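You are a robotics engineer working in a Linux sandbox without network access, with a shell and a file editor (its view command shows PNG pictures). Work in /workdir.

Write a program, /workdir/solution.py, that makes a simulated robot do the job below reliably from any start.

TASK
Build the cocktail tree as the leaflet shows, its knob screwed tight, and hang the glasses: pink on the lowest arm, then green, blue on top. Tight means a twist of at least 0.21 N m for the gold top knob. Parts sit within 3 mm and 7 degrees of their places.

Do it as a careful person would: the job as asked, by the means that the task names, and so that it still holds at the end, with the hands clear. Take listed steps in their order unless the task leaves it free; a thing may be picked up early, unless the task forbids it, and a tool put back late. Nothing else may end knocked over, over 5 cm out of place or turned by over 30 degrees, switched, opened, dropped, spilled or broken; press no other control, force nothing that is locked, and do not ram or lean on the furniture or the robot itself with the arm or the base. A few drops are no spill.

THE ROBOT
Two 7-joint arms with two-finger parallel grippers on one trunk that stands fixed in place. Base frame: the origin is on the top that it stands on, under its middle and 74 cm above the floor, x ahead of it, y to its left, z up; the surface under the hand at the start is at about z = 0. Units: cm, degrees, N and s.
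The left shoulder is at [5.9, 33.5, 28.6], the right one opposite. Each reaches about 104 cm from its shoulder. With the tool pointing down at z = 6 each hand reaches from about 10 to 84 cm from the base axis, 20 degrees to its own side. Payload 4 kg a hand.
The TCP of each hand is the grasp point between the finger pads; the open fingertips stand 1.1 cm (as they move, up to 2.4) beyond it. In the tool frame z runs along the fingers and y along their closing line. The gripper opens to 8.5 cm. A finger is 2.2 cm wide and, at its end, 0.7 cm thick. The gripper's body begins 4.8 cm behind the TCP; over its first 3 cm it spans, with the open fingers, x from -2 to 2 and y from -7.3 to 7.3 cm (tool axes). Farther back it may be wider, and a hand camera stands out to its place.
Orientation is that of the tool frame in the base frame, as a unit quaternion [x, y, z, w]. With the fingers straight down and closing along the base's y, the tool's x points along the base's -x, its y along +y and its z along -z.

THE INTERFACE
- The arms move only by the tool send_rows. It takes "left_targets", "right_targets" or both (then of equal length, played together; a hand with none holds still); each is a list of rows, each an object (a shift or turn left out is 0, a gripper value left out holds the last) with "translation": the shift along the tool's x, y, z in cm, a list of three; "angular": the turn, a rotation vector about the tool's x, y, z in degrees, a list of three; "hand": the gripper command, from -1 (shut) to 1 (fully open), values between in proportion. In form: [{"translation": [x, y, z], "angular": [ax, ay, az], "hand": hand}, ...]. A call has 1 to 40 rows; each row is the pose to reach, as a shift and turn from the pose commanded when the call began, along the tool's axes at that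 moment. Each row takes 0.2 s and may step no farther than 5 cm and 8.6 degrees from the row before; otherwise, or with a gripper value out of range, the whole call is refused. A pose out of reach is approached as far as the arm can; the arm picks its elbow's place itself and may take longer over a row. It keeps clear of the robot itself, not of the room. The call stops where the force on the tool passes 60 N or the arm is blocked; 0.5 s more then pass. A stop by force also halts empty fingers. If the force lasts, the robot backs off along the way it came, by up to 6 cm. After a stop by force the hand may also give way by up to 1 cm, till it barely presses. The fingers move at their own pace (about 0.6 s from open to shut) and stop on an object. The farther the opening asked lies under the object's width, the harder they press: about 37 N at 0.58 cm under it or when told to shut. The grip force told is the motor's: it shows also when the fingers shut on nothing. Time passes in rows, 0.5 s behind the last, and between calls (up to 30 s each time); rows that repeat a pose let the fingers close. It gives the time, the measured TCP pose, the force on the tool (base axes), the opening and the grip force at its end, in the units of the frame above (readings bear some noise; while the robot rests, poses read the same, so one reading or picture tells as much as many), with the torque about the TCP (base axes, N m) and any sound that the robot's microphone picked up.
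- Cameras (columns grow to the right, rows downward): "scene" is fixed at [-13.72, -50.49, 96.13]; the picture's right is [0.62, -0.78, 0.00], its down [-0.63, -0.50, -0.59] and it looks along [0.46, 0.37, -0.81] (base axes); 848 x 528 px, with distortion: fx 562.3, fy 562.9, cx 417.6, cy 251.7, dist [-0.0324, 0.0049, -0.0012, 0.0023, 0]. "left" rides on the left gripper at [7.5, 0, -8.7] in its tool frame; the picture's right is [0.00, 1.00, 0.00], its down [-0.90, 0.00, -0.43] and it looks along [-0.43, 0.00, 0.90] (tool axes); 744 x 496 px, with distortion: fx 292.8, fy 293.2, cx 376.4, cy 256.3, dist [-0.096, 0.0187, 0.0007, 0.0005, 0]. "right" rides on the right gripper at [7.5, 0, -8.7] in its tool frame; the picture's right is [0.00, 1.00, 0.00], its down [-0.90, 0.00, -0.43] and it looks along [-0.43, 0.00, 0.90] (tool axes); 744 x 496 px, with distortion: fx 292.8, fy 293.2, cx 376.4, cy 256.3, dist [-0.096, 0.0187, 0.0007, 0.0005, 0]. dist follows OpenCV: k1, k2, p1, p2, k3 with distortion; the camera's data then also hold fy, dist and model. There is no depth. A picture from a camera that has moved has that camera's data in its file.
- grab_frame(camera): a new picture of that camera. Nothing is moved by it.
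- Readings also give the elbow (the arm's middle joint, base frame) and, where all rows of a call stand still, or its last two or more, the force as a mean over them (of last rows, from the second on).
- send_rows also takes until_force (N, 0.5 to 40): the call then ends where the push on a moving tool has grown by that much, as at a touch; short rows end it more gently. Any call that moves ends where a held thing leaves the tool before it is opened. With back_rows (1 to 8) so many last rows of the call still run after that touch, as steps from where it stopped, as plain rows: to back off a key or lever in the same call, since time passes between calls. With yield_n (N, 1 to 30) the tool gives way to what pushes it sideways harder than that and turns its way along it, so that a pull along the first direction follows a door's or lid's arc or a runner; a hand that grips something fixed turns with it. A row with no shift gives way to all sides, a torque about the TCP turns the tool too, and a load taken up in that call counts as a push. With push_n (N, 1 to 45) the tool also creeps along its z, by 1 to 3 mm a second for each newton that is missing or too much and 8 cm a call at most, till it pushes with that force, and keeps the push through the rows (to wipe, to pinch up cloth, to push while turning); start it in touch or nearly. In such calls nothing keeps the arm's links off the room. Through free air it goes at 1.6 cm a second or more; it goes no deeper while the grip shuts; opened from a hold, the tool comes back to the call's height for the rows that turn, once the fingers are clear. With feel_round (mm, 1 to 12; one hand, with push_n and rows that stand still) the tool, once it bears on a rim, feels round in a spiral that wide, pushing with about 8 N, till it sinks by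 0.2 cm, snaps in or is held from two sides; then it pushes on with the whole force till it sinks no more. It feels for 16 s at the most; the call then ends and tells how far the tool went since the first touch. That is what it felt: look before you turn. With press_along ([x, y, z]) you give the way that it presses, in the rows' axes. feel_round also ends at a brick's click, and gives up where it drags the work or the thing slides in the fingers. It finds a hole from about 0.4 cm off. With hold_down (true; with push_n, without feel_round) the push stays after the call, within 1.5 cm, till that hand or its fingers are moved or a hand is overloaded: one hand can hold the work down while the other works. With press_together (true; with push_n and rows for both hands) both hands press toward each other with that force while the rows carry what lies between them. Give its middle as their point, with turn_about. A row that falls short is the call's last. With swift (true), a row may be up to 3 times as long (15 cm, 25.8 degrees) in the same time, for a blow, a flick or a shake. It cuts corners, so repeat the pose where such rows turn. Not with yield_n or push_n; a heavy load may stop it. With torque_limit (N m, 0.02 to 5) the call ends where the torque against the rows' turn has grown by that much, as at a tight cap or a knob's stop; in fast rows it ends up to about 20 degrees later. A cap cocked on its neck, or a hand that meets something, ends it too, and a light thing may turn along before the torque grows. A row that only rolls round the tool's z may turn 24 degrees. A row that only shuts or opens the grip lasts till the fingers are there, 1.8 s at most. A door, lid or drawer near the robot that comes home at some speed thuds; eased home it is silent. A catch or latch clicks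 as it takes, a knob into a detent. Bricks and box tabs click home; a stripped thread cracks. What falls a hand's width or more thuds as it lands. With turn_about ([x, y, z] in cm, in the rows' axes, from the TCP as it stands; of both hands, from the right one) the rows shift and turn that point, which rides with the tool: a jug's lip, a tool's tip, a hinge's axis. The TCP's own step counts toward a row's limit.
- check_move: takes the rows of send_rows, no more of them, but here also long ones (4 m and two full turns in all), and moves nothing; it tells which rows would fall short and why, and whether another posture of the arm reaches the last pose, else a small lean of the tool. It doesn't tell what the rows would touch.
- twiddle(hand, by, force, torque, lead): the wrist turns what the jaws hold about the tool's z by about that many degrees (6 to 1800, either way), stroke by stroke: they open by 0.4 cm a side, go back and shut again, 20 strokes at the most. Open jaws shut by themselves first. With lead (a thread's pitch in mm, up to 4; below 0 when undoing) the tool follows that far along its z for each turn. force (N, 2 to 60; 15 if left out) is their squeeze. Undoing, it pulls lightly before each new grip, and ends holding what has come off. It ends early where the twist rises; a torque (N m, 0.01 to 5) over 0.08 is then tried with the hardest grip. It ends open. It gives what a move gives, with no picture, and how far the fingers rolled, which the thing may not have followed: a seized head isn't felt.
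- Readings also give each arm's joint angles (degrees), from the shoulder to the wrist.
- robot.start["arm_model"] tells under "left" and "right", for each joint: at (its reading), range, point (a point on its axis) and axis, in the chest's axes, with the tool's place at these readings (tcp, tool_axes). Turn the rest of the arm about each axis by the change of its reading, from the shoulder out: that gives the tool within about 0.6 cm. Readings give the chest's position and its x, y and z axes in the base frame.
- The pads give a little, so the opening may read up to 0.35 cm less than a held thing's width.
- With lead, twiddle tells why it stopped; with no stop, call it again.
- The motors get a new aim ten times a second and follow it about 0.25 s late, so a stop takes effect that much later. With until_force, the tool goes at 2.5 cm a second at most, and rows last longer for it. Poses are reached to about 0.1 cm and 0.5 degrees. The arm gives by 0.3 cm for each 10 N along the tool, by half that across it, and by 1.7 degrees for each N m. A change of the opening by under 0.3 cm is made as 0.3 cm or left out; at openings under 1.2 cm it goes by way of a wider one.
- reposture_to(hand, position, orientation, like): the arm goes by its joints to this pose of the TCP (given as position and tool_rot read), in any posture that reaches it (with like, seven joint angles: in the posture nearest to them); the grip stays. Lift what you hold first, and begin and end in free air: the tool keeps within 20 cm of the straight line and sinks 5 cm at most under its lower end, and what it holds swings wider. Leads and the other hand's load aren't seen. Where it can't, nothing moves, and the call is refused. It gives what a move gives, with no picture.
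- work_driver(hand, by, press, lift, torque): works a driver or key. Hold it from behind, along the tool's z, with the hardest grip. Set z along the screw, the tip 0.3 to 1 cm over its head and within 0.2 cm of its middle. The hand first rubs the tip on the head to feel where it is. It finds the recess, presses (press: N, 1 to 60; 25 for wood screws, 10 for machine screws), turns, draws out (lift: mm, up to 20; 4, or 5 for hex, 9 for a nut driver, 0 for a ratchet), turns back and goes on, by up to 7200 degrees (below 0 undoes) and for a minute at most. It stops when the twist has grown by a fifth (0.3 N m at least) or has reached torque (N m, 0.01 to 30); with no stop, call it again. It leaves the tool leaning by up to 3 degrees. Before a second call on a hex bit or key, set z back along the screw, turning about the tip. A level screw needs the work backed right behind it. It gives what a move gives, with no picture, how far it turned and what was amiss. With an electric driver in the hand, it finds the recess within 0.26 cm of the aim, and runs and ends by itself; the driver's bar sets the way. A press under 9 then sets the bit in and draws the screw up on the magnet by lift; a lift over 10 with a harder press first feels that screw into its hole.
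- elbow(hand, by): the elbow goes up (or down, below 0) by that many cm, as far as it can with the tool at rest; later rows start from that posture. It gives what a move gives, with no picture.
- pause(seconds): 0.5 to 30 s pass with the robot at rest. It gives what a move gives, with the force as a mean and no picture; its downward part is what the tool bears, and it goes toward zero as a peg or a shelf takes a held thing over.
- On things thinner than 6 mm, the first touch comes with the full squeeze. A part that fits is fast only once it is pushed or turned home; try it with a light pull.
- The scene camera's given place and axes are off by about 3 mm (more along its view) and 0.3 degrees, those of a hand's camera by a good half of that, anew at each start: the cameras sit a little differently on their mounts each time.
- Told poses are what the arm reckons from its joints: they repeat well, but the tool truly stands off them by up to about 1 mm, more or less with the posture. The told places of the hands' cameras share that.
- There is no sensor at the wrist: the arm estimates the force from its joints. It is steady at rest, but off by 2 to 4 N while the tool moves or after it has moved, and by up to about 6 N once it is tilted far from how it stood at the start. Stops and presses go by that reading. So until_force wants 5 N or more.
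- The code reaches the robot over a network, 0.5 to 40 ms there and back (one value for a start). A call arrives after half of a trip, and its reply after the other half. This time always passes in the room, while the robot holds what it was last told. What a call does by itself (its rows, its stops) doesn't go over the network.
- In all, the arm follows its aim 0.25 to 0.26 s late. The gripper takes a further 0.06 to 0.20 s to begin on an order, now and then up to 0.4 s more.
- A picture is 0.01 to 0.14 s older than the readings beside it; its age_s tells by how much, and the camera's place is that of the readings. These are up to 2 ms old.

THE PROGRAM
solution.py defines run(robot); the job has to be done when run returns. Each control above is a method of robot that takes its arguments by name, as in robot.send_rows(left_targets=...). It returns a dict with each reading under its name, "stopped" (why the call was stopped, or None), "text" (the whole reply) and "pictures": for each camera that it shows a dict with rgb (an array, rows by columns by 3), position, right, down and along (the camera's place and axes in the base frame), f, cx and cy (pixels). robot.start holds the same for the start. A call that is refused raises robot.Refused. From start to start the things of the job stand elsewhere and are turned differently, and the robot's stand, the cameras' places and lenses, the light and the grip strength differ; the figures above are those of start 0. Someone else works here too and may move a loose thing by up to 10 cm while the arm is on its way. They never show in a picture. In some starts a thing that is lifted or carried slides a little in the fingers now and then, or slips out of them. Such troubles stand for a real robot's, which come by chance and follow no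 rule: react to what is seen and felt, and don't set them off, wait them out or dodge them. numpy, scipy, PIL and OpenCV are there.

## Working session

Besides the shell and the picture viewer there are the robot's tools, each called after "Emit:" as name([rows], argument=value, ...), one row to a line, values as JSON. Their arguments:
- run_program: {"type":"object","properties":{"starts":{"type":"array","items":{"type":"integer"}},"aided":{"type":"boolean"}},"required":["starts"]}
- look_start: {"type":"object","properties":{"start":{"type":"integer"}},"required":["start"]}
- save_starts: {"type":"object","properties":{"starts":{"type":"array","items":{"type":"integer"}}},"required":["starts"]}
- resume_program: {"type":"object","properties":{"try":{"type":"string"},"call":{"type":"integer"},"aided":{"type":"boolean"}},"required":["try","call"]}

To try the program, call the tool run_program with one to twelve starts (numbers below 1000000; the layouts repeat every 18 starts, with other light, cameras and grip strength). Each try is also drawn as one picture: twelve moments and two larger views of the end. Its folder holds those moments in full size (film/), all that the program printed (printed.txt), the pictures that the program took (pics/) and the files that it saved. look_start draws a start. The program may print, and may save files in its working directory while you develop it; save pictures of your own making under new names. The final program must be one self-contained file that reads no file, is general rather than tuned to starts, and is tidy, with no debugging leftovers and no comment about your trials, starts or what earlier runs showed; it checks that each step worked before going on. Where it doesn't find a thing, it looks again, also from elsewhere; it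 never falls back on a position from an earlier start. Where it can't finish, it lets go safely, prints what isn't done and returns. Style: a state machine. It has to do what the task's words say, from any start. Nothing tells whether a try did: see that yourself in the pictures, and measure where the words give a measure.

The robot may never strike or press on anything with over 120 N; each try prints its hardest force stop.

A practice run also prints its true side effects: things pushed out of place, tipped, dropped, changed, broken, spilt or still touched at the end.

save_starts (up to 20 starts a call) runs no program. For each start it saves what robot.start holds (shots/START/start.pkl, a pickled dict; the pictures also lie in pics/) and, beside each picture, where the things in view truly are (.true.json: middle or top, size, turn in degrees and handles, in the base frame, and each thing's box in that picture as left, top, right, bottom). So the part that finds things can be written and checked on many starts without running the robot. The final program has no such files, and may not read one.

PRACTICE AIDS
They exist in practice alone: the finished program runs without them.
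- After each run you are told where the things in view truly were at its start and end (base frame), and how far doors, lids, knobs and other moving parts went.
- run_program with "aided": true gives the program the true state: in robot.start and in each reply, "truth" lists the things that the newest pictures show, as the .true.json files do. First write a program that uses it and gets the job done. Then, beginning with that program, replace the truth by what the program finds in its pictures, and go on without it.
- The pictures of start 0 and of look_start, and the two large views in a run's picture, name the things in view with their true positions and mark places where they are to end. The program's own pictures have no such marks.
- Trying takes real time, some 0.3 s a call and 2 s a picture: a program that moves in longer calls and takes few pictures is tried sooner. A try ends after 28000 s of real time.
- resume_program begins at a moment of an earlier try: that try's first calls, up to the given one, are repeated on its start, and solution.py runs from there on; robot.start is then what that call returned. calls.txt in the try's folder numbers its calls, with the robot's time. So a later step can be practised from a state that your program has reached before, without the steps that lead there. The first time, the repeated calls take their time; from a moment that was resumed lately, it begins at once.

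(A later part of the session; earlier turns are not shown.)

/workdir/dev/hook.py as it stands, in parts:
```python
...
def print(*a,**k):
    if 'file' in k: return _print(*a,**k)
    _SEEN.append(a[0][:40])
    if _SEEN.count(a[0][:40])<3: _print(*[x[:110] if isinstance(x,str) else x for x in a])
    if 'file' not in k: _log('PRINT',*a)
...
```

View /workdir/runs/033_start67/film.png

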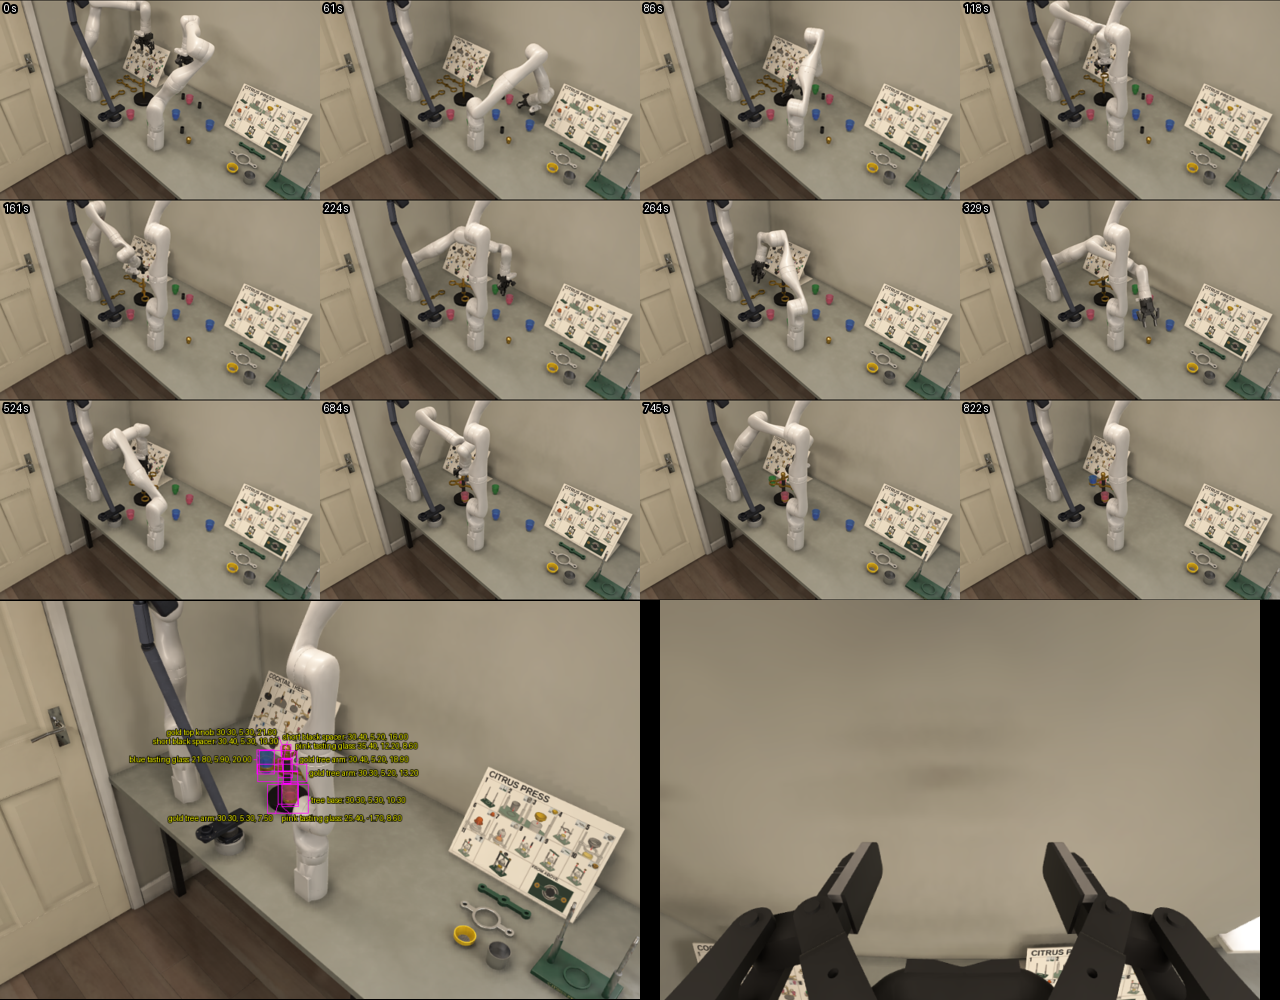

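Emit:
run_program(starts=[72,73,74,75,76,77,1000,2001,3002,40003,500004,600005], aided=false)

```text
start 72: the program ran to its end; ended at 755 s after 427 calls; force stops 0; side effects: none; picture: runs/034_start72/film.png
truly, at the start (base frame, cm): tree base middle [42.7, 1.9, 10.3], turned -1.0 degrees; short black spacer middle [35.6, -16.8, 2.3], turned -168.0 degrees; gold tree arm middle [9.5, 20.8, 0.6], turned 14.0 degrees; pink tasting glass middle [59.3, -19.0, 3.3], turned -126.0 degrees; pink tasting glass middle [34.6, -26.3, 3.3], turned 53.0 degrees; short black spacer middle [13.0, -38.5, 2.3], turned 26.0 degrees; gold tree arm middle [30.4, 28.7, 0.6], turned -106.0 degrees; green tasting glass middle [29.0, -49.3, 3.3], turned -100.0 degrees; green tasting glass middle [47.4, -44.5, 3.3], turned -173.0 degrees; short black spacer middle [29.6, -10.6, 2.3], turned -100.0 degrees; gold tree arm middle [41.3, 33.6, 0.6], turned -85.0 degrees; blue tasting glass middle [25.0, -19.1, 3.3], turned -158.0 degrees; blue tasting glass middle [17.8, 3.6, 3.3], turned -120.0 degrees; gold top knob middle [32.0, -36.4, 2.2], turned 70.0 degrees; leaflet middle [57.8, 36.9, 13.3], turned -91.0 degrees
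truly, at the end (base frame, cm): tree base middle [42.7, 1.9, 10.3], turned -1.0 degrees; short black spacer middle [42.8, 1.9, 10.3], turned -139.0 degrees; gold tree arm middle [42.7, 1.8, 13.2], turned 179.0 degrees; pink tasting glass middle [46.9, -5.5, 8.6], turned 22.0 degrees; pink tasting glass middle [38.6, 9.4, 8.6], turned 173.0 degrees; short black spacer middle [42.8, 1.9, 16.0], turned -5.0 degrees; gold tree arm middle [42.8, 1.8, 7.5], turned 119.0 degrees; green tasting glass middle [34.2, 2.1, 14.3], turned 113.0 degrees; green tasting glass middle [51.3, 1.6, 14.3], turned -105.0 degrees; short black spacer middle [42.8, 1.9, 4.6], turned -56.0 degrees; gold tree arm middle [42.7, 1.9, 18.9], turned -121.0 degrees; blue tasting glass middle [38.2, -5.4, 20.0], turned -114.0 degrees; blue tasting glass middle [47.0, 9.2, 20.0], turned 0.0 degrees; gold top knob middle [42.7, 1.9, 21.6], turned 64.0 degrees
The tree is built, its knob is tight and the glasses hang.

start 73: the program ran to its end; ended at 748 s after 446 calls; force stops 0; side effects: none; picture: runs/034_start73/film.png
truly, at the start (base frame, cm): tree base middle [26.5, 45.5, 10.3], turned -85.0 degrees; short black spacer middle [27.1, 57.3, 2.3], turned 172.0 degrees; gold tree arm middle [7.0, 59.3, 0.6], turned -132.0 degrees; pink tasting glass middle [18.3, 30.7, 3.3], turned -10.0 degrees; pink tasting glass middle [33.1, 17.4, 3.3], turned -33.0 degrees; short black spacer middle [5.9, 46.0, 2.3], turned 11.0 degrees; gold tree arm middle [24.5, 75.4, 0.6], turned -78.0 degrees; green tasting glass middle [11.5, 21.1, 3.3], turned 141.0 degrees; green tasting glass middle [52.2, 35.4, 3.3], turned 101.0 degrees; short black spacer middle [39.8, 43.2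, 2.3], turned -93.0 degrees; gold tree arm middle [36.6, 71.7, 0.6], turned -87.0 degrees; blue tasting glass middle [23.7, 16.8, 3.3], turned -164.0 degrees; blue tasting glass middle [56.5, 17.1, 3.3], turned 130.0 degrees; gold top knob middle [36.3, 25.3, 2.2], turned -124.0 degrees; leaflet middle [53.9, -28.0, 13.3], turned -90.0 degrees
truly, at the end (base frame, cm): tree base middle [26.5, 45.5, 10.3], turned -85.0 degrees; short black spacer middle [26.5, 45.5, 16.0], turned -117.0 degrees; gold tree arm middle [26.5, 45.5, 7.5], turned -84.0 degrees; pink tasting glass middle [25.7, 54.1, 8.6], turned 131.0 degrees; pink tasting glass middle [27.3, 37.0, 8.6], turned -100.0 degrees; short black spacer middle [26.6, 45.5, 10.3], turned 31.0 degrees; gold tree arm middle [26.5, 45.5, 18.9], turned -145.0 degrees; green tasting glass middle [34.1, 42.0, 14.3], turned 110.0 degrees; green tasting glass middle [18.8, 49.1, 14.3], turned 105.0 degrees; short black spacer middle [26.5, 45.5, 4.6], turned -88.0 degrees; gold tree arm middle [26.4, 45.5, 13.2], turned 155.0 degrees; blue tasting glass middle [19.5, 40.6, 20.0], turned -114.0 degrees; blue tasting glass middle [33.5, 50.3, 20.0], turned -105.0 degrees; gold top knob middle [26.5, 45.5, 21.6], turned -155.0 degrees
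A part is no longer where it was.
The tree is built, its knob is tight and the glasses hang.

start 74: the program ran to its end; ended at 735 s after 423 calls; force stops 0; side effects: none; picture: runs/034_start74/film.png
truly, at the start (base frame, cm): tree base middle [25.8, 20.9, 10.3], turned 66.0 degrees; short black spacer middle [46.1, 15.2, 2.3], turned 1.0 degrees; gold tree arm middle [7.6, 53.6, 0.6], turned 166.0 degrees; pink tasting glass middle [27.0, 0.8, 3.3], turned 141.0 degrees; pink tasting glass middle [36.3, 3.3, 3.3], turned -4.0 degrees; short black spacer middle [32.4, -14.9, 2.3], turned -157.0 degrees; gold tree arm middle [30.0, 46.7, 0.6], turned -73.0 degrees; green tasting glass middle [13.8, -2.0, 3.3], turned -11.0 degrees; green tasting glass middle [45.1, 8.5, 3.3], turned 151.0 degrees; short black spacer middle [19.8, -12.7, 2.3], turned 174.0 degrees; gold tree arm middle [42.6, 49.7, 0.6], turned -94.0 degrees; blue tasting glass middle [49.5, -22.4, 3.3], turned 160.0 degrees; blue tasting glass middle [51.4, 22.9, 3.3], turned 69.0 degrees; gold top knob middle [42.6, -5.1, 2.2], turned -115.0 degrees; leaflet middle [58.4, 54.2, 13.3], turned -91.0 degrees
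truly, at the end (base frame, cm): tree base middle [25.8, 20.9, 10.3], turned 66.0 degrees; short black spacer middle [25.8, 20.9, 16.0], turned 7.0 degrees; gold tree arm middle [25.8, 20.8, 18.9], turned -54.0 degrees; pink tasting glass middle [34.3, 21.9, 8.6], turned 163.0 degrees; pink tasting glass middle [17.2, 19.8, 8.6], turned -163.0 degrees; short black spacer middle [25.8, 20.8, 4.6], turned -136.0 degrees; gold tree arm middle [25.8, 20.8, 7.5], turned -173.0 degrees; green tasting glass middle [22.3, 13.0, 14.3], turned -141.0 degrees; green tasting glass middle [29.1, 28.6, 14.3], turned -113.0 degrees; short black spacer middle [25.8, 20.9, 10.3], turned -151.0 degrees; gold tree arm middle [25.8, 20.8, 13.2], turned 67.0 degrees; blue tasting glass middle [30.7, 14.0, 20.0], turned -119.0 degrees; blue tasting glass middle [20.6, 27.7, 20.0], turned 105.0 degrees; gold top knob middle [25.8, 20.9, 21.6], turned -129.0 degrees
The tree is built, its knob is tight and the glasses hang.

start 75: the program ran to its end; ended at 767 s after 452 calls; force stops 0; side effects: none; picture: runs/034_start75/film.png
truly, at the start (base frame, cm): tree base middle [24.7, -7.7, 10.3], turned 94.0 degrees; short black spacer middle [12.9, -19.3, 2.3], turned -129.0 degrees; gold tree arm middle [19.9, 13.6, 0.6], turned -108.0 degrees; pink tasting glass middle [39.1, -21.6, 3.3], turned -117.0 degrees; pink tasting glass middle [52.2, -20.3, 3.3], turned 179.0 degrees; short black spacer middle [53.7, -28.6, 2.3], turned -67.0 degrees; gold tree arm middle [32.9, 16.2, 0.6], turned -86.0 degrees; green tasting glass middle [33.5, -45.2, 3.3], turned -32.0 degrees; short black spacer middle [44.5, -6.2, 2.3], turned -105.0 degrees; gold tree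 arm middle [41.8, 17.8, 0.6], turned -91.0 degrees; blue tasting glass middle [29.4, -35.0, 3.3], turned -140.0 degrees; blue tasting glass middle [27.5, -22.8, 3.3], turned -29.0 degrees; gold top knob middle [41.5, -36.5, 2.2], turned 80.0 degrees; leaflet middle [57.7, 18.8, 13.3], turned -86.0 degrees
truly, at the end (base frame, cm): tree base middle [24.7, -7.8, 10.3], turned 94.0 degrees; short black spacer middle [24.7, -7.8, 4.6], turned -96.0 degrees; gold tree arm middle [24.7, -7.8, 7.5], turned 154.0 degrees; pink tasting glass middle [32.4, -11.6, 8.6], turned -113.0 degrees; pink tasting glass middle [16.9, -4.0, 8.6], turned 48.0 degrees; short black spacer middle [24.7, -7.8, 16.0], turned -19.0 degrees; gold tree arm middle [24.7, -7.8, 18.9], turned -86.0 degrees; green tasting glass middle [17.5, -12.5, 14.3], turned 93.0 degrees; green tasting glass middle [31.8, -3.1, 14.3], turned -12.0 degrees; short black spacer middle [24.7, -7.7, 10.3], turned -123.0 degrees; gold tree arm middle [24.7, -7.8, 13.2], turned -146.0 degrees; blue tasting glass middle [25.3, -16.3, 20.0], turned -136.0 degrees; blue tasting glass middle [24.1, 0.6, 20.0], turned -56.0 degrees; gold top knob middle [24.7, -7.8, 21.6], turned 142.0 degrees
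Setback: the left arm was stopped on its way: stopped (left hand): the held thing left the tool; the commanded pose is now the measured one.
The tree is built, its knob is tight and the glasses hang.

start 76: the program ran to its end; ended at 731 s after 416 calls; force stops 0; side effects: none; picture: runs/034_start76/film.png
truly, at the start (base frame, cm): tree base middle [36.6, 22.9, 10.3], turned 101.0 degrees; short black spacer middle [38.2, 6.6, 2.3], turned 79.0 degrees; gold tree arm middle [17.1, 52.3, 0.6], turned 108.0 degrees; pink tasting glass middle [19.5, 32.7, 3.3], turned 18.0 degrees; pink tasting glass middle [32.0, -6.6, 3.3], turned 53.0 degrees; short black spacer middle [42.7, -7.9, 2.3], turned -113.0 degrees; gold tree arm middle [30.4, 47.9, 0.6], turned -82.0 degrees; green tasting glass middle [12.8, 13.4, 3.3], turned 149.0 degrees; green tasting glass middle [18.6, -3.2, 3.3], turned 35.0 degrees; short black spacer middle [43.6, 5.0, 2.3], turned -129.0 degrees; gold tree arm middle [41.8, 46.5, 0.6], turned 90.0 degrees; blue tasting glass middle [43.7, -27.3, 3.3], turned 93.0 degrees; blue tasting glass middle [18.8, -15.0, 3.3], turned 175.0 degrees; gold top knob middle [27.2, -16.4, 2.2], turned -94.0 degrees; leaflet middle [58.9, 57.6, 13.3], turned -89.0 degrees
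truly, at the end (base frame, cm): tree base middle [36.6, 22.9, 10.3], turned 101.0 degrees; short black spacer middle [36.7, 22.8, 4.6], turned 133.0 degrees; gold tree arm middle [36.6, 22.9, 18.9], turned -20.0 degrees; pink tasting glass middle [30.1, 17.5, 8.6], turned -152.0 degrees; pink tasting glass middle [43.1, 28.5, 8.6], turned 62.0 degrees; short black spacer middle [36.5, 22.9, 16.0], turned -103.0 degrees; gold tree arm middle [36.6, 22.9, 13.2], turned 100.0 degrees; green tasting glass middle [38.1, 14.5, 14.3], turned 84.0 degrees; green tasting glass middle [35.1, 31.4, 14.3], turned 165.0 degrees; short black spacer middle [36.5, 22.8, 10.3], turned -135.0 degrees; gold tree arm middle [36.5, 22.9, 7.5], turned 40.0 degrees; blue tasting glass middle [44.6, 20.0, 20.0], turned 87.0 degrees; blue tasting glass middle [28.7, 25.9, 20.0], turned -39.0 degrees; gold top knob middle [36.6, 22.9, 21.6], turned -119.0 degrees
A part is no longer where it was.
The tree is built, its knob is tight and the glasses hang.

start 77: the program ran to its end; ended at 772 s after 434 calls; force stops 0; side effects: none; picture: runs/034_start77/film.png
truly, at the start (base frame, cm): tree base middle [29.6, 31.8, 10.3], turned -14.0 degrees; short black spacer middle [25.4, 9.4, 2.3], turned 11.0 degrees; gold tree arm middle [7.7, 50.1, 0.6], turned -64.0 degrees; pink tasting glass middle [44.7, 31.2, 3.3], turned 20.0 degrees; pink tasting glass middle [56.4, 17.0, 3.3], turned -84.0 degrees; short black spacer middle [39.4, -11.9, 2.3], turned -77.0 degrees; gold tree arm middle [29.2, 63.3, 0.6], turned 101.0 degrees; green tasting glass middle [17.7, 14.2, 3.3], turned 72.0 degrees; green tasting glass middle [46.9, -3.3, 3.3], turned -176.0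 degrees; short black spacer middle [5.6, 13.4, 2.3], turned -32.0 degrees; gold tree arm middle [40.1, 60.6, 0.6], turned -80.0 degrees; blue tasting glass middle [8.0, 6.8, 3.3], turned 174.0 degrees; blue tasting glass middle [33.5, 13.4, 3.3], turned 124.0 degrees; gold top knob middle [35.6, -1.4, 2.2], turned -20.0 degrees; leaflet middle [57.7, 62.3, 13.3], turned -86.0 degrees
truly, at the end (base frame, cm): tree base middle [29.6, 31.8, 10.3], turned -14.0 degrees; short black spacer middle [29.7, 31.8, 4.6], turned 42.0 degrees; gold tree arm middle [29.6, 31.8, 18.9], turned 165.0 degrees; pink tasting glass middle [35.6, 37.9, 8.6], turned 125.0 degrees; pink tasting glass middle [23.6, 25.6, 8.6], turned -24.0 degrees; short black spacer middle [29.6, 31.9, 10.3], turned 13.0 degrees; gold tree arm middle [29.6, 31.8, 13.2], turned -75.0 degrees; green tasting glass middle [27.4, 40.0, 14.3], turned -167.0 degrees; green tasting glass middle [31.8, 23.5, 14.3], turned 34.0 degrees; short black spacer middle [29.7, 31.7, 16.0], turned 119.0 degrees; gold tree arm middle [29.6, 31.8, 7.5], turned 45.0 degrees; blue tasting glass middle [37.9, 29.5, 20.0], turned 84.0 degrees; blue tasting glass middle [21.3, 34.0, 20.0], turned -176.0 degrees; gold top knob middle [29.6, 31.8, 21.6], turned -25.0 degrees
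The tree is built, its knob is tight and the glasses hang.

start 1000: the program ran to its end; ended at 753 s after 427 calls; force stops 0; side effects: none; picture: runs/034_start1000/film.png
truly, at the start (base frame, cm): tree base middle [17.5, -16.8, 10.3], turned -12.0 degrees; short black spacer middle [41.8, -39.4, 2.3], turned -69.0 degrees; gold tree arm middle [18.2, 6.9, 0.6], turned -123.0 degrees; pink tasting glass middle [19.8, -31.6, 3.3], turned -153.0 degrees; pink tasting glass middle [33.2, -38.7, 3.3], turned -112.0 degrees; gold tree arm middle [32.6, 7.2, 0.6], turned -81.0 degrees; green tasting glass middle [39.4, -69.0, 3.3], turned 136.0 degrees; green tasting glass middle [20.2, -65.0, 3.3], turned -156.0 degrees; short black spacer middle [35.6, -26.5, 2.3], turned -128.0 degrees; gold tree arm middle [43.0, 6.2, 0.6], turned 84.0 degrees; blue tasting glass middle [51.1, -53.6, 3.3], turned -109.0 degrees; blue tasting glass middle [41.5, -12.4, 3.3], turned -160.0 degrees; gold top knob middle [43.7, -33.0, 2.2], turned -22.0 degrees; leaflet middle [58.4, 12.5, 13.3], turned -91.0 degrees
truly, at the end (base frame, cm): tree base middle [17.5, -16.8, 10.3], turned -12.0 degrees; short black spacer middle [17.5, -16.8, 16.0], turned -156.0 degrees; gold tree arm middle [17.5, -16.8, 7.5], turned 168.0 degrees; pink tasting glass middle [26.0, -18.5, 8.6], turned -166.0 degrees; pink tasting glass middle [9.2, -15.0, 8.6], turned 11.0 degrees; short black spacer middle [17.5, -16.7, 10.3], turned -11.0 degrees; gold tree arm middle [17.5, -16.8, 13.2], turned -132.0 degrees; green tasting glass middle [23.3, -10.4, 14.3], turned 123.0 degrees; green tasting glass middle [11.8, -22.9, 14.3], turned -93.0 degrees; short black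 spacer middle [17.5, -16.7, 4.6], turned 115.0 degrees; gold tree arm middle [17.6, -16.8, 18.9], turned 108.0 degrees; blue tasting glass middle [14.9, -8.6, 20.0], turned -75.0 degrees; blue tasting glass middle [20.2, -24.7, 20.0], turned 157.0 degrees; gold top knob middle [17.5, -16.8, 21.6], turned 4.0 degrees
The tree is built, its knob is tight and the glasses hang.

start 2001: the program ran to its end; ended at 724 s after 413 calls; force stops 0; side effects: none; picture: runs/034_start2001/film.png
truly, at the start (base frame, cm): tree base middle [24.7, -7.7, 10.3], turned 94.0 degrees; gold tree arm middle [19.9, 13.6, 0.6], turned -108.0 degrees; pink tasting glass middle [39.1, -21.6, 3.3], turned -117.0 degrees; pink tasting glass middle [52.2, -20.3, 3.3], turned 179.0 degrees; short black spacer middle [53.7, -28.6, 2.3], turned -67.0 degrees; gold tree arm middle [32.9, 16.2, 0.6], turned -86.0 degrees; green tasting glass middle [10.8, -43.0, 3.3], turned -137.0 degrees; green tasting glass middle [33.5, -45.2, 3.3], turned -32.0 degrees; short black spacer middle [44.5, -6.2, 2.3], turned -105.0 degrees; gold tree arm middle [41.8, 17.8, 0.6], turned -91.0 degrees; blue tasting glass middle [29.4, -35.0, 3.3], turned -140.0 degrees; blue tasting glass middle [27.5, -22.8, 3.3], turned -29.0 degrees; gold top knob middle [41.5, -36.5, 2.2], turned 80.0 degrees; leaflet middle [57.7, 18.8, 13.3], turned -86.0 degrees
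truly, at the end (base frame, cm): tree base middle [24.7, -7.7, 10.3], turned 94.0 degrees; short black spacer middle [24.7, -7.8, 10.3], turned -127.0 degrees; gold tree arm middle [24.7, -7.8, 7.5], turned 154.0 degrees; pink tasting glass middle [32.4, -11.5, 8.6], turned -114.0 degrees; pink tasting glass middle [16.9, -4.0, 8.6], turned 31.0 degrees; short black spacer middle [24.7, -7.7, 16.0], turned -19.0 degrees; gold tree arm middle [24.7, -7.7, 13.2], turned 33.0 degrees; green tasting glass middle [17.5, -12.3, 14.3], turned 92.0 degrees; green tasting glass middle [31.8, -3.0, 14.3], turned -11.0 degrees; gold tree arm middle [24.7, -7.7, 18.9], turned 93.0 degrees; blue tasting glass middle [25.3, -16.2, 20.0], turned -136.0 degrees; blue tasting glass middle [24.2, 0.8, 20.0], turned -57.0 degrees; gold top knob middle [24.7, -7.7, 21.6], turned 141.0 degrees
The tree is built, its knob is tight and the glasses hang.

start 3002: the program ran to its end; ended at 776 s after 434 calls; force stops 0; side effects: none; picture: runs/034_start3002/film.png
truly, at the start (base frame, cm): tree base middle [41.6, 10.0, 10.3], turned 33.0 degrees; short black spacer middle [43.7, -6.8, 2.3], turned -55.0 degrees; gold tree arm middle [23.0, 47.2, 0.6], turned 143.0 degrees; pink tasting glass middle [21.3, 6.6, 3.3], turned -114.0 degrees; pink tasting glass middle [32.6, -8.1, 3.3], turned -80.0 degrees; short black spacer middle [38.1, -31.3, 2.3], turned 99.0 degrees; gold tree arm middle [10.9, 21.7, 0.6], turned 171.0 degrees; green tasting glass middle [9.9, -6.9, 3.3], turned 42.0 degrees; green tasting glass middle [47.7, -13.7, 3.3], turned -167.0 degrees; short black spacer middle [11.3, 7.0, 2.3], turned 129.0 degrees; gold tree arm middle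 [41.0, 50.1, 0.6], turned -92.0 degrees; blue tasting glass middle [22.5, -19.1, 3.3], turned -129.0 degrees; blue tasting glass middle [33.9, -19.4, 3.3], turned 76.0 degrees; gold top knob middle [56.0, -20.6, 2.2], turned -129.0 degrees; leaflet middle [59.3, 43.4, 13.3], turned -91.0 degrees
truly, at the end (base frame, cm): tree base middle [41.6, 10.0, 10.3], turned 32.0 degrees; short black spacer middle [41.7, 10.0, 4.6], turned -24.0 degrees; gold tree arm middle [41.7, 10.0, 18.9], turned 32.0 degrees; pink tasting glass middle [42.0, 1.5, 8.6], turned 8.0 degrees; pink tasting glass middle [41.3, 18.6, 8.6], turned 164.0 degrees; short black spacer middle [41.7, 10.0, 10.3], turned 116.0 degrees; gold tree arm middle [41.7, 10.0, 13.2], turned 152.0 degrees; green tasting glass middle [49.3, 6.0, 14.3], turned 44.0 degrees; green tasting glass middle [34.2, 14.1, 14.3], turned -120.0 degrees; short black spacer middle [41.6, 10.1, 16.0], turned 57.0 degrees; gold tree arm middle [41.7, 10.0, 7.5], turned -88.0 degrees; blue tasting glass middle [34.4, 5.5, 20.0], turned -82.0 degrees; blue tasting glass middle [49.0, 14.6, 20.0], turned 138.0 degrees; gold top knob middle [41.6, 10.0, 21.6], turned -74.0 degrees
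A part is no longer where it was.
The tree is built, its knob is tight and the glasses hang.

start 40003: the program ran to its end; ended at 808 s after 456 calls; force stops 0; side effects: none; picture: runs/034_start40003/film.png
truly, at the start (base frame, cm): tree base middle [20.0, 23.7, 10.3], turned -6.0 degrees; short black spacer middle [15.7, -5.9, 2.3], turned -70.0 degrees; gold tree arm middle [17.6, 50.8, 0.6], turned -118.0 degrees; pink tasting glass middle [36.5, -0.6, 3.3], turned -88.0 degrees; pink tasting glass middle [55.7, 19.9, 3.3], turned 154.0 degrees; short black spacer middle [50.2, 8.0, 2.3], turned 132.0 degrees; gold tree arm middle [30.4, 50.3, 0.6], turned -87.0 degrees; green tasting glass middle [41.4, 12.2, 3.3], turned 92.0 degrees; green tasting glass middle [10.9, -20.1, 3.3], turned -108.0 degrees; short black spacer middle [63.5, -4.0, 2.3], turned -156.0 degrees; gold tree arm middle [43.1, 47.0, 0.6], turned -88.0 degrees; blue tasting glass middle [13.8, 5.7, 3.3], turned -99.0 degrees; blue tasting glass middle [39.3, -12.2, 3.3], turned 94.0 degrees; gold top knob middle [26.7, -6.1, 2.2], turned -26.0 degrees; leaflet middle [58.0, 52.6, 13.3], turned -90.0 degrees
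truly, at the end (base frame, cm): tree base middle [20.0, 23.7, 10.3], turned -6.0 degrees; short black spacer middle [20.0, 23.6, 4.6], turned -122.0 degrees; gold tree arm middle [20.0, 23.7, 13.2], turned 114.0 degrees; pink tasting glass middle [25.1, 30.5, 8.6], turned 54.0 degrees; pink tasting glass middle [14.9, 16.8, 8.6], turned 119.0 degrees; short black spacer middle [20.0, 23.6, 10.3], turned 141.0 degrees; gold tree arm middle [20.0, 23.7, 7.5], turned -126.0 degrees; green tasting glass middle [16.5, 31.4, 14.3], turned -154.0 degrees; green tasting glass middle [23.3, 15.8, 14.3], turned 142.0 degrees; short black spacer middle [20.0, 23.6, 16.0], turned -72.0 degrees; gold tree arm middle [20.0, 23.6, 18.9], turned -6.0 degrees; blue tasting glass middle [11.4, 24.4, 20.0], turned -106.0 degrees; blue tasting glass middle [28.4, 22.7, 20.0], turned 89.0 degrees; gold top knob middle [20.0, 23.7, 21.6], turned 52.0 degrees
A part is no longer where it was.
The tree is built, its knob is tight and the glasses hang.

start 500004: the program ran to its end; ended at 761 s after 418 calls; force stops 0; side effects: none; picture: runs/034_start500004/film.png
truly, at the start (base frame, cm): tree base middle [42.7, 1.9, 10.3], turned -1.0 degrees; short black spacer middle [35.6, -16.8, 2.3], turned -168.0 degrees; gold tree arm middle [9.5, 20.8, 0.6], turned 14.0 degrees; pink tasting glass middle [59.3, -19.0, 3.3], turned -126.0 degrees; pink tasting glass middle [34.6, -26.3, 3.3], turned 53.0 degrees; short black spacer middle [13.0, -38.5, 2.3], turned 26.0 degrees; gold tree arm middle [30.4, 28.7, 0.6], turned -106.0 degrees; green tasting glass middle [29.0, -49.3, 3.3], turned -100.0 degrees; green tasting glass middle [47.4, -44.5, 3.3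], turned -173.0 degrees; short black spacer middle [29.6, -10.6, 2.3], turned -100.0 degrees; gold tree arm middle [41.3, 33.6, 0.6], turned -85.0 degrees; blue tasting glass middle [25.0, -19.1, 3.3], turned -158.0 degrees; blue tasting glass middle [17.8, 3.6, 3.3], turned -120.0 degrees; gold top knob middle [32.0, -36.4, 2.2], turned 70.0 degrees; leaflet middle [57.8, 36.9, 13.3], turned -91.0 degrees
truly, at the end (base frame, cm): tree base middle [42.7, 1.9, 10.3], turned -1.0 degrees; short black spacer middle [42.8, 1.9, 10.3], turned -139.0 degrees; gold tree arm middle [42.8, 1.8, 13.2], turned 179.0 degrees; pink tasting glass middle [47.0, -5.7, 8.6], turned 20.0 degrees; pink tasting glass middle [38.7, 9.3, 8.6], turned 170.0 degrees; short black spacer middle [42.8, 1.8, 16.0], turned 11.0 degrees; gold tree arm middle [42.8, 1.8, 7.5], turned 119.0 degrees; green tasting glass middle [34.3, 2.0, 14.3], turned 113.0 degrees; green tasting glass middle [51.3, 1.6, 14.3], turned -100.0 degrees; short black spacer middle [42.7, 1.8, 4.6], turned -57.0 degrees; gold tree arm middle [42.8, 1.9, 18.9], turned -121.0 degrees; blue tasting glass middle [38.3, -5.5, 20.0], turned -115.0 degrees; blue tasting glass middle [47.2, 9.1, 20.0], turned 0.0 degrees; gold top knob middle [42.7, 1.9, 21.6], turned 61.0 degrees
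The tree is built, its knob is tight and the glasses hang.

start 600005: the program ran to its end; ended at 753 s after 421 calls; force stops 0; side effects: none; picture: runs/034_start600005/film.png
truly, at the start (base frame, cm): tree base middle [35.4, -24.3, 10.3], turned 50.0 degrees; short black spacer middle [38.9, -40.3, 2.3], turned -107.0 degrees; gold tree arm middle [11.5, 13.1, 0.6], turned -18.0 degrees; pink tasting glass middle [57.3, -20.8, 3.3], turned -125.0 degrees; short black spacer middle [49.9, -55.9, 2.3], turned 174.0 degrees; gold tree arm middle [30.8, 7.8, 0.6], turned -86.0 degrees; green tasting glass middle [15.2, -29.0, 3.3], turned 8.0 degrees; green tasting glass middle [34.6, -50.9, 3.3], turned 30.0 degrees; short black spacer middle [20.2, -41.9, 2.3], turned -137.0 degrees; gold tree arm middle [41.0, 7.9, 0.6], turned -84.0 degrees; blue tasting glass middle [49.0, -46.7, 3.3], turned -129.0 degrees; blue tasting glass middle [56.0, -32.2, 3.3], turned -111.0 degrees; gold top knob middle [13.8, -59.9, 2.2], turned -81.0 degrees; leaflet middle [58.9, 13.0, 13.3], turned -90.0 degrees
truly, at the end (base frame, cm): tree base middle [35.4, -24.3, 10.3], turned 50.0 degrees; short black spacer middle [35.5, -24.3, 4.6], turned -118.0 degrees; gold tree arm middle [35.4, -24.3, 18.9], turned 50.0 degrees; pink tasting glass middle [38.4, -32.4, 8.6], turned -93.0 degrees; pink tasting glass middle [32.6, -16.3, 8.6], turned -136.0 degrees; short black spacer middle [35.5, -24.3, 16.0], turned -121.0 degrees; gold tree arm middle [35.4, -24.3, 7.5], turned -70.0 degrees; green tasting glass middle [43.8, -25.9, 14.3], turned -107.0 degrees; green tasting glass middle [27.0, -22.8, 14.3], turned -146.0 degrees; short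 black spacer middle [35.5, -24.3, 10.3], turned -134.0 degrees; gold tree arm middle [35.4, -24.3, 13.2], turned -11.0 degrees; blue tasting glass middle [41.0, -17.8, 20.0], turned -109.0 degrees; blue tasting glass middle [29.9, -30.8, 20.0], turned -152.0 degrees; gold top knob middle [35.4, -24.3, 21.6], turned -44.0 degrees
The tree is built, its knob is tight and the glasses hang.
```

```bash
cd /workdir && cmp solution.py dev/solution_ctx8a.py && echo identical && wc -l solution.py && python3 -c "import ast;ast.parse(open('solution.py').read());print('parses')" && (grep -nE "open\(|pickle|truth|np\.load|imread|imwrite" solution.py || echo "no file access or truth use")
```

```text
identical
2011 solution.py
parses
no file access or truth use
```

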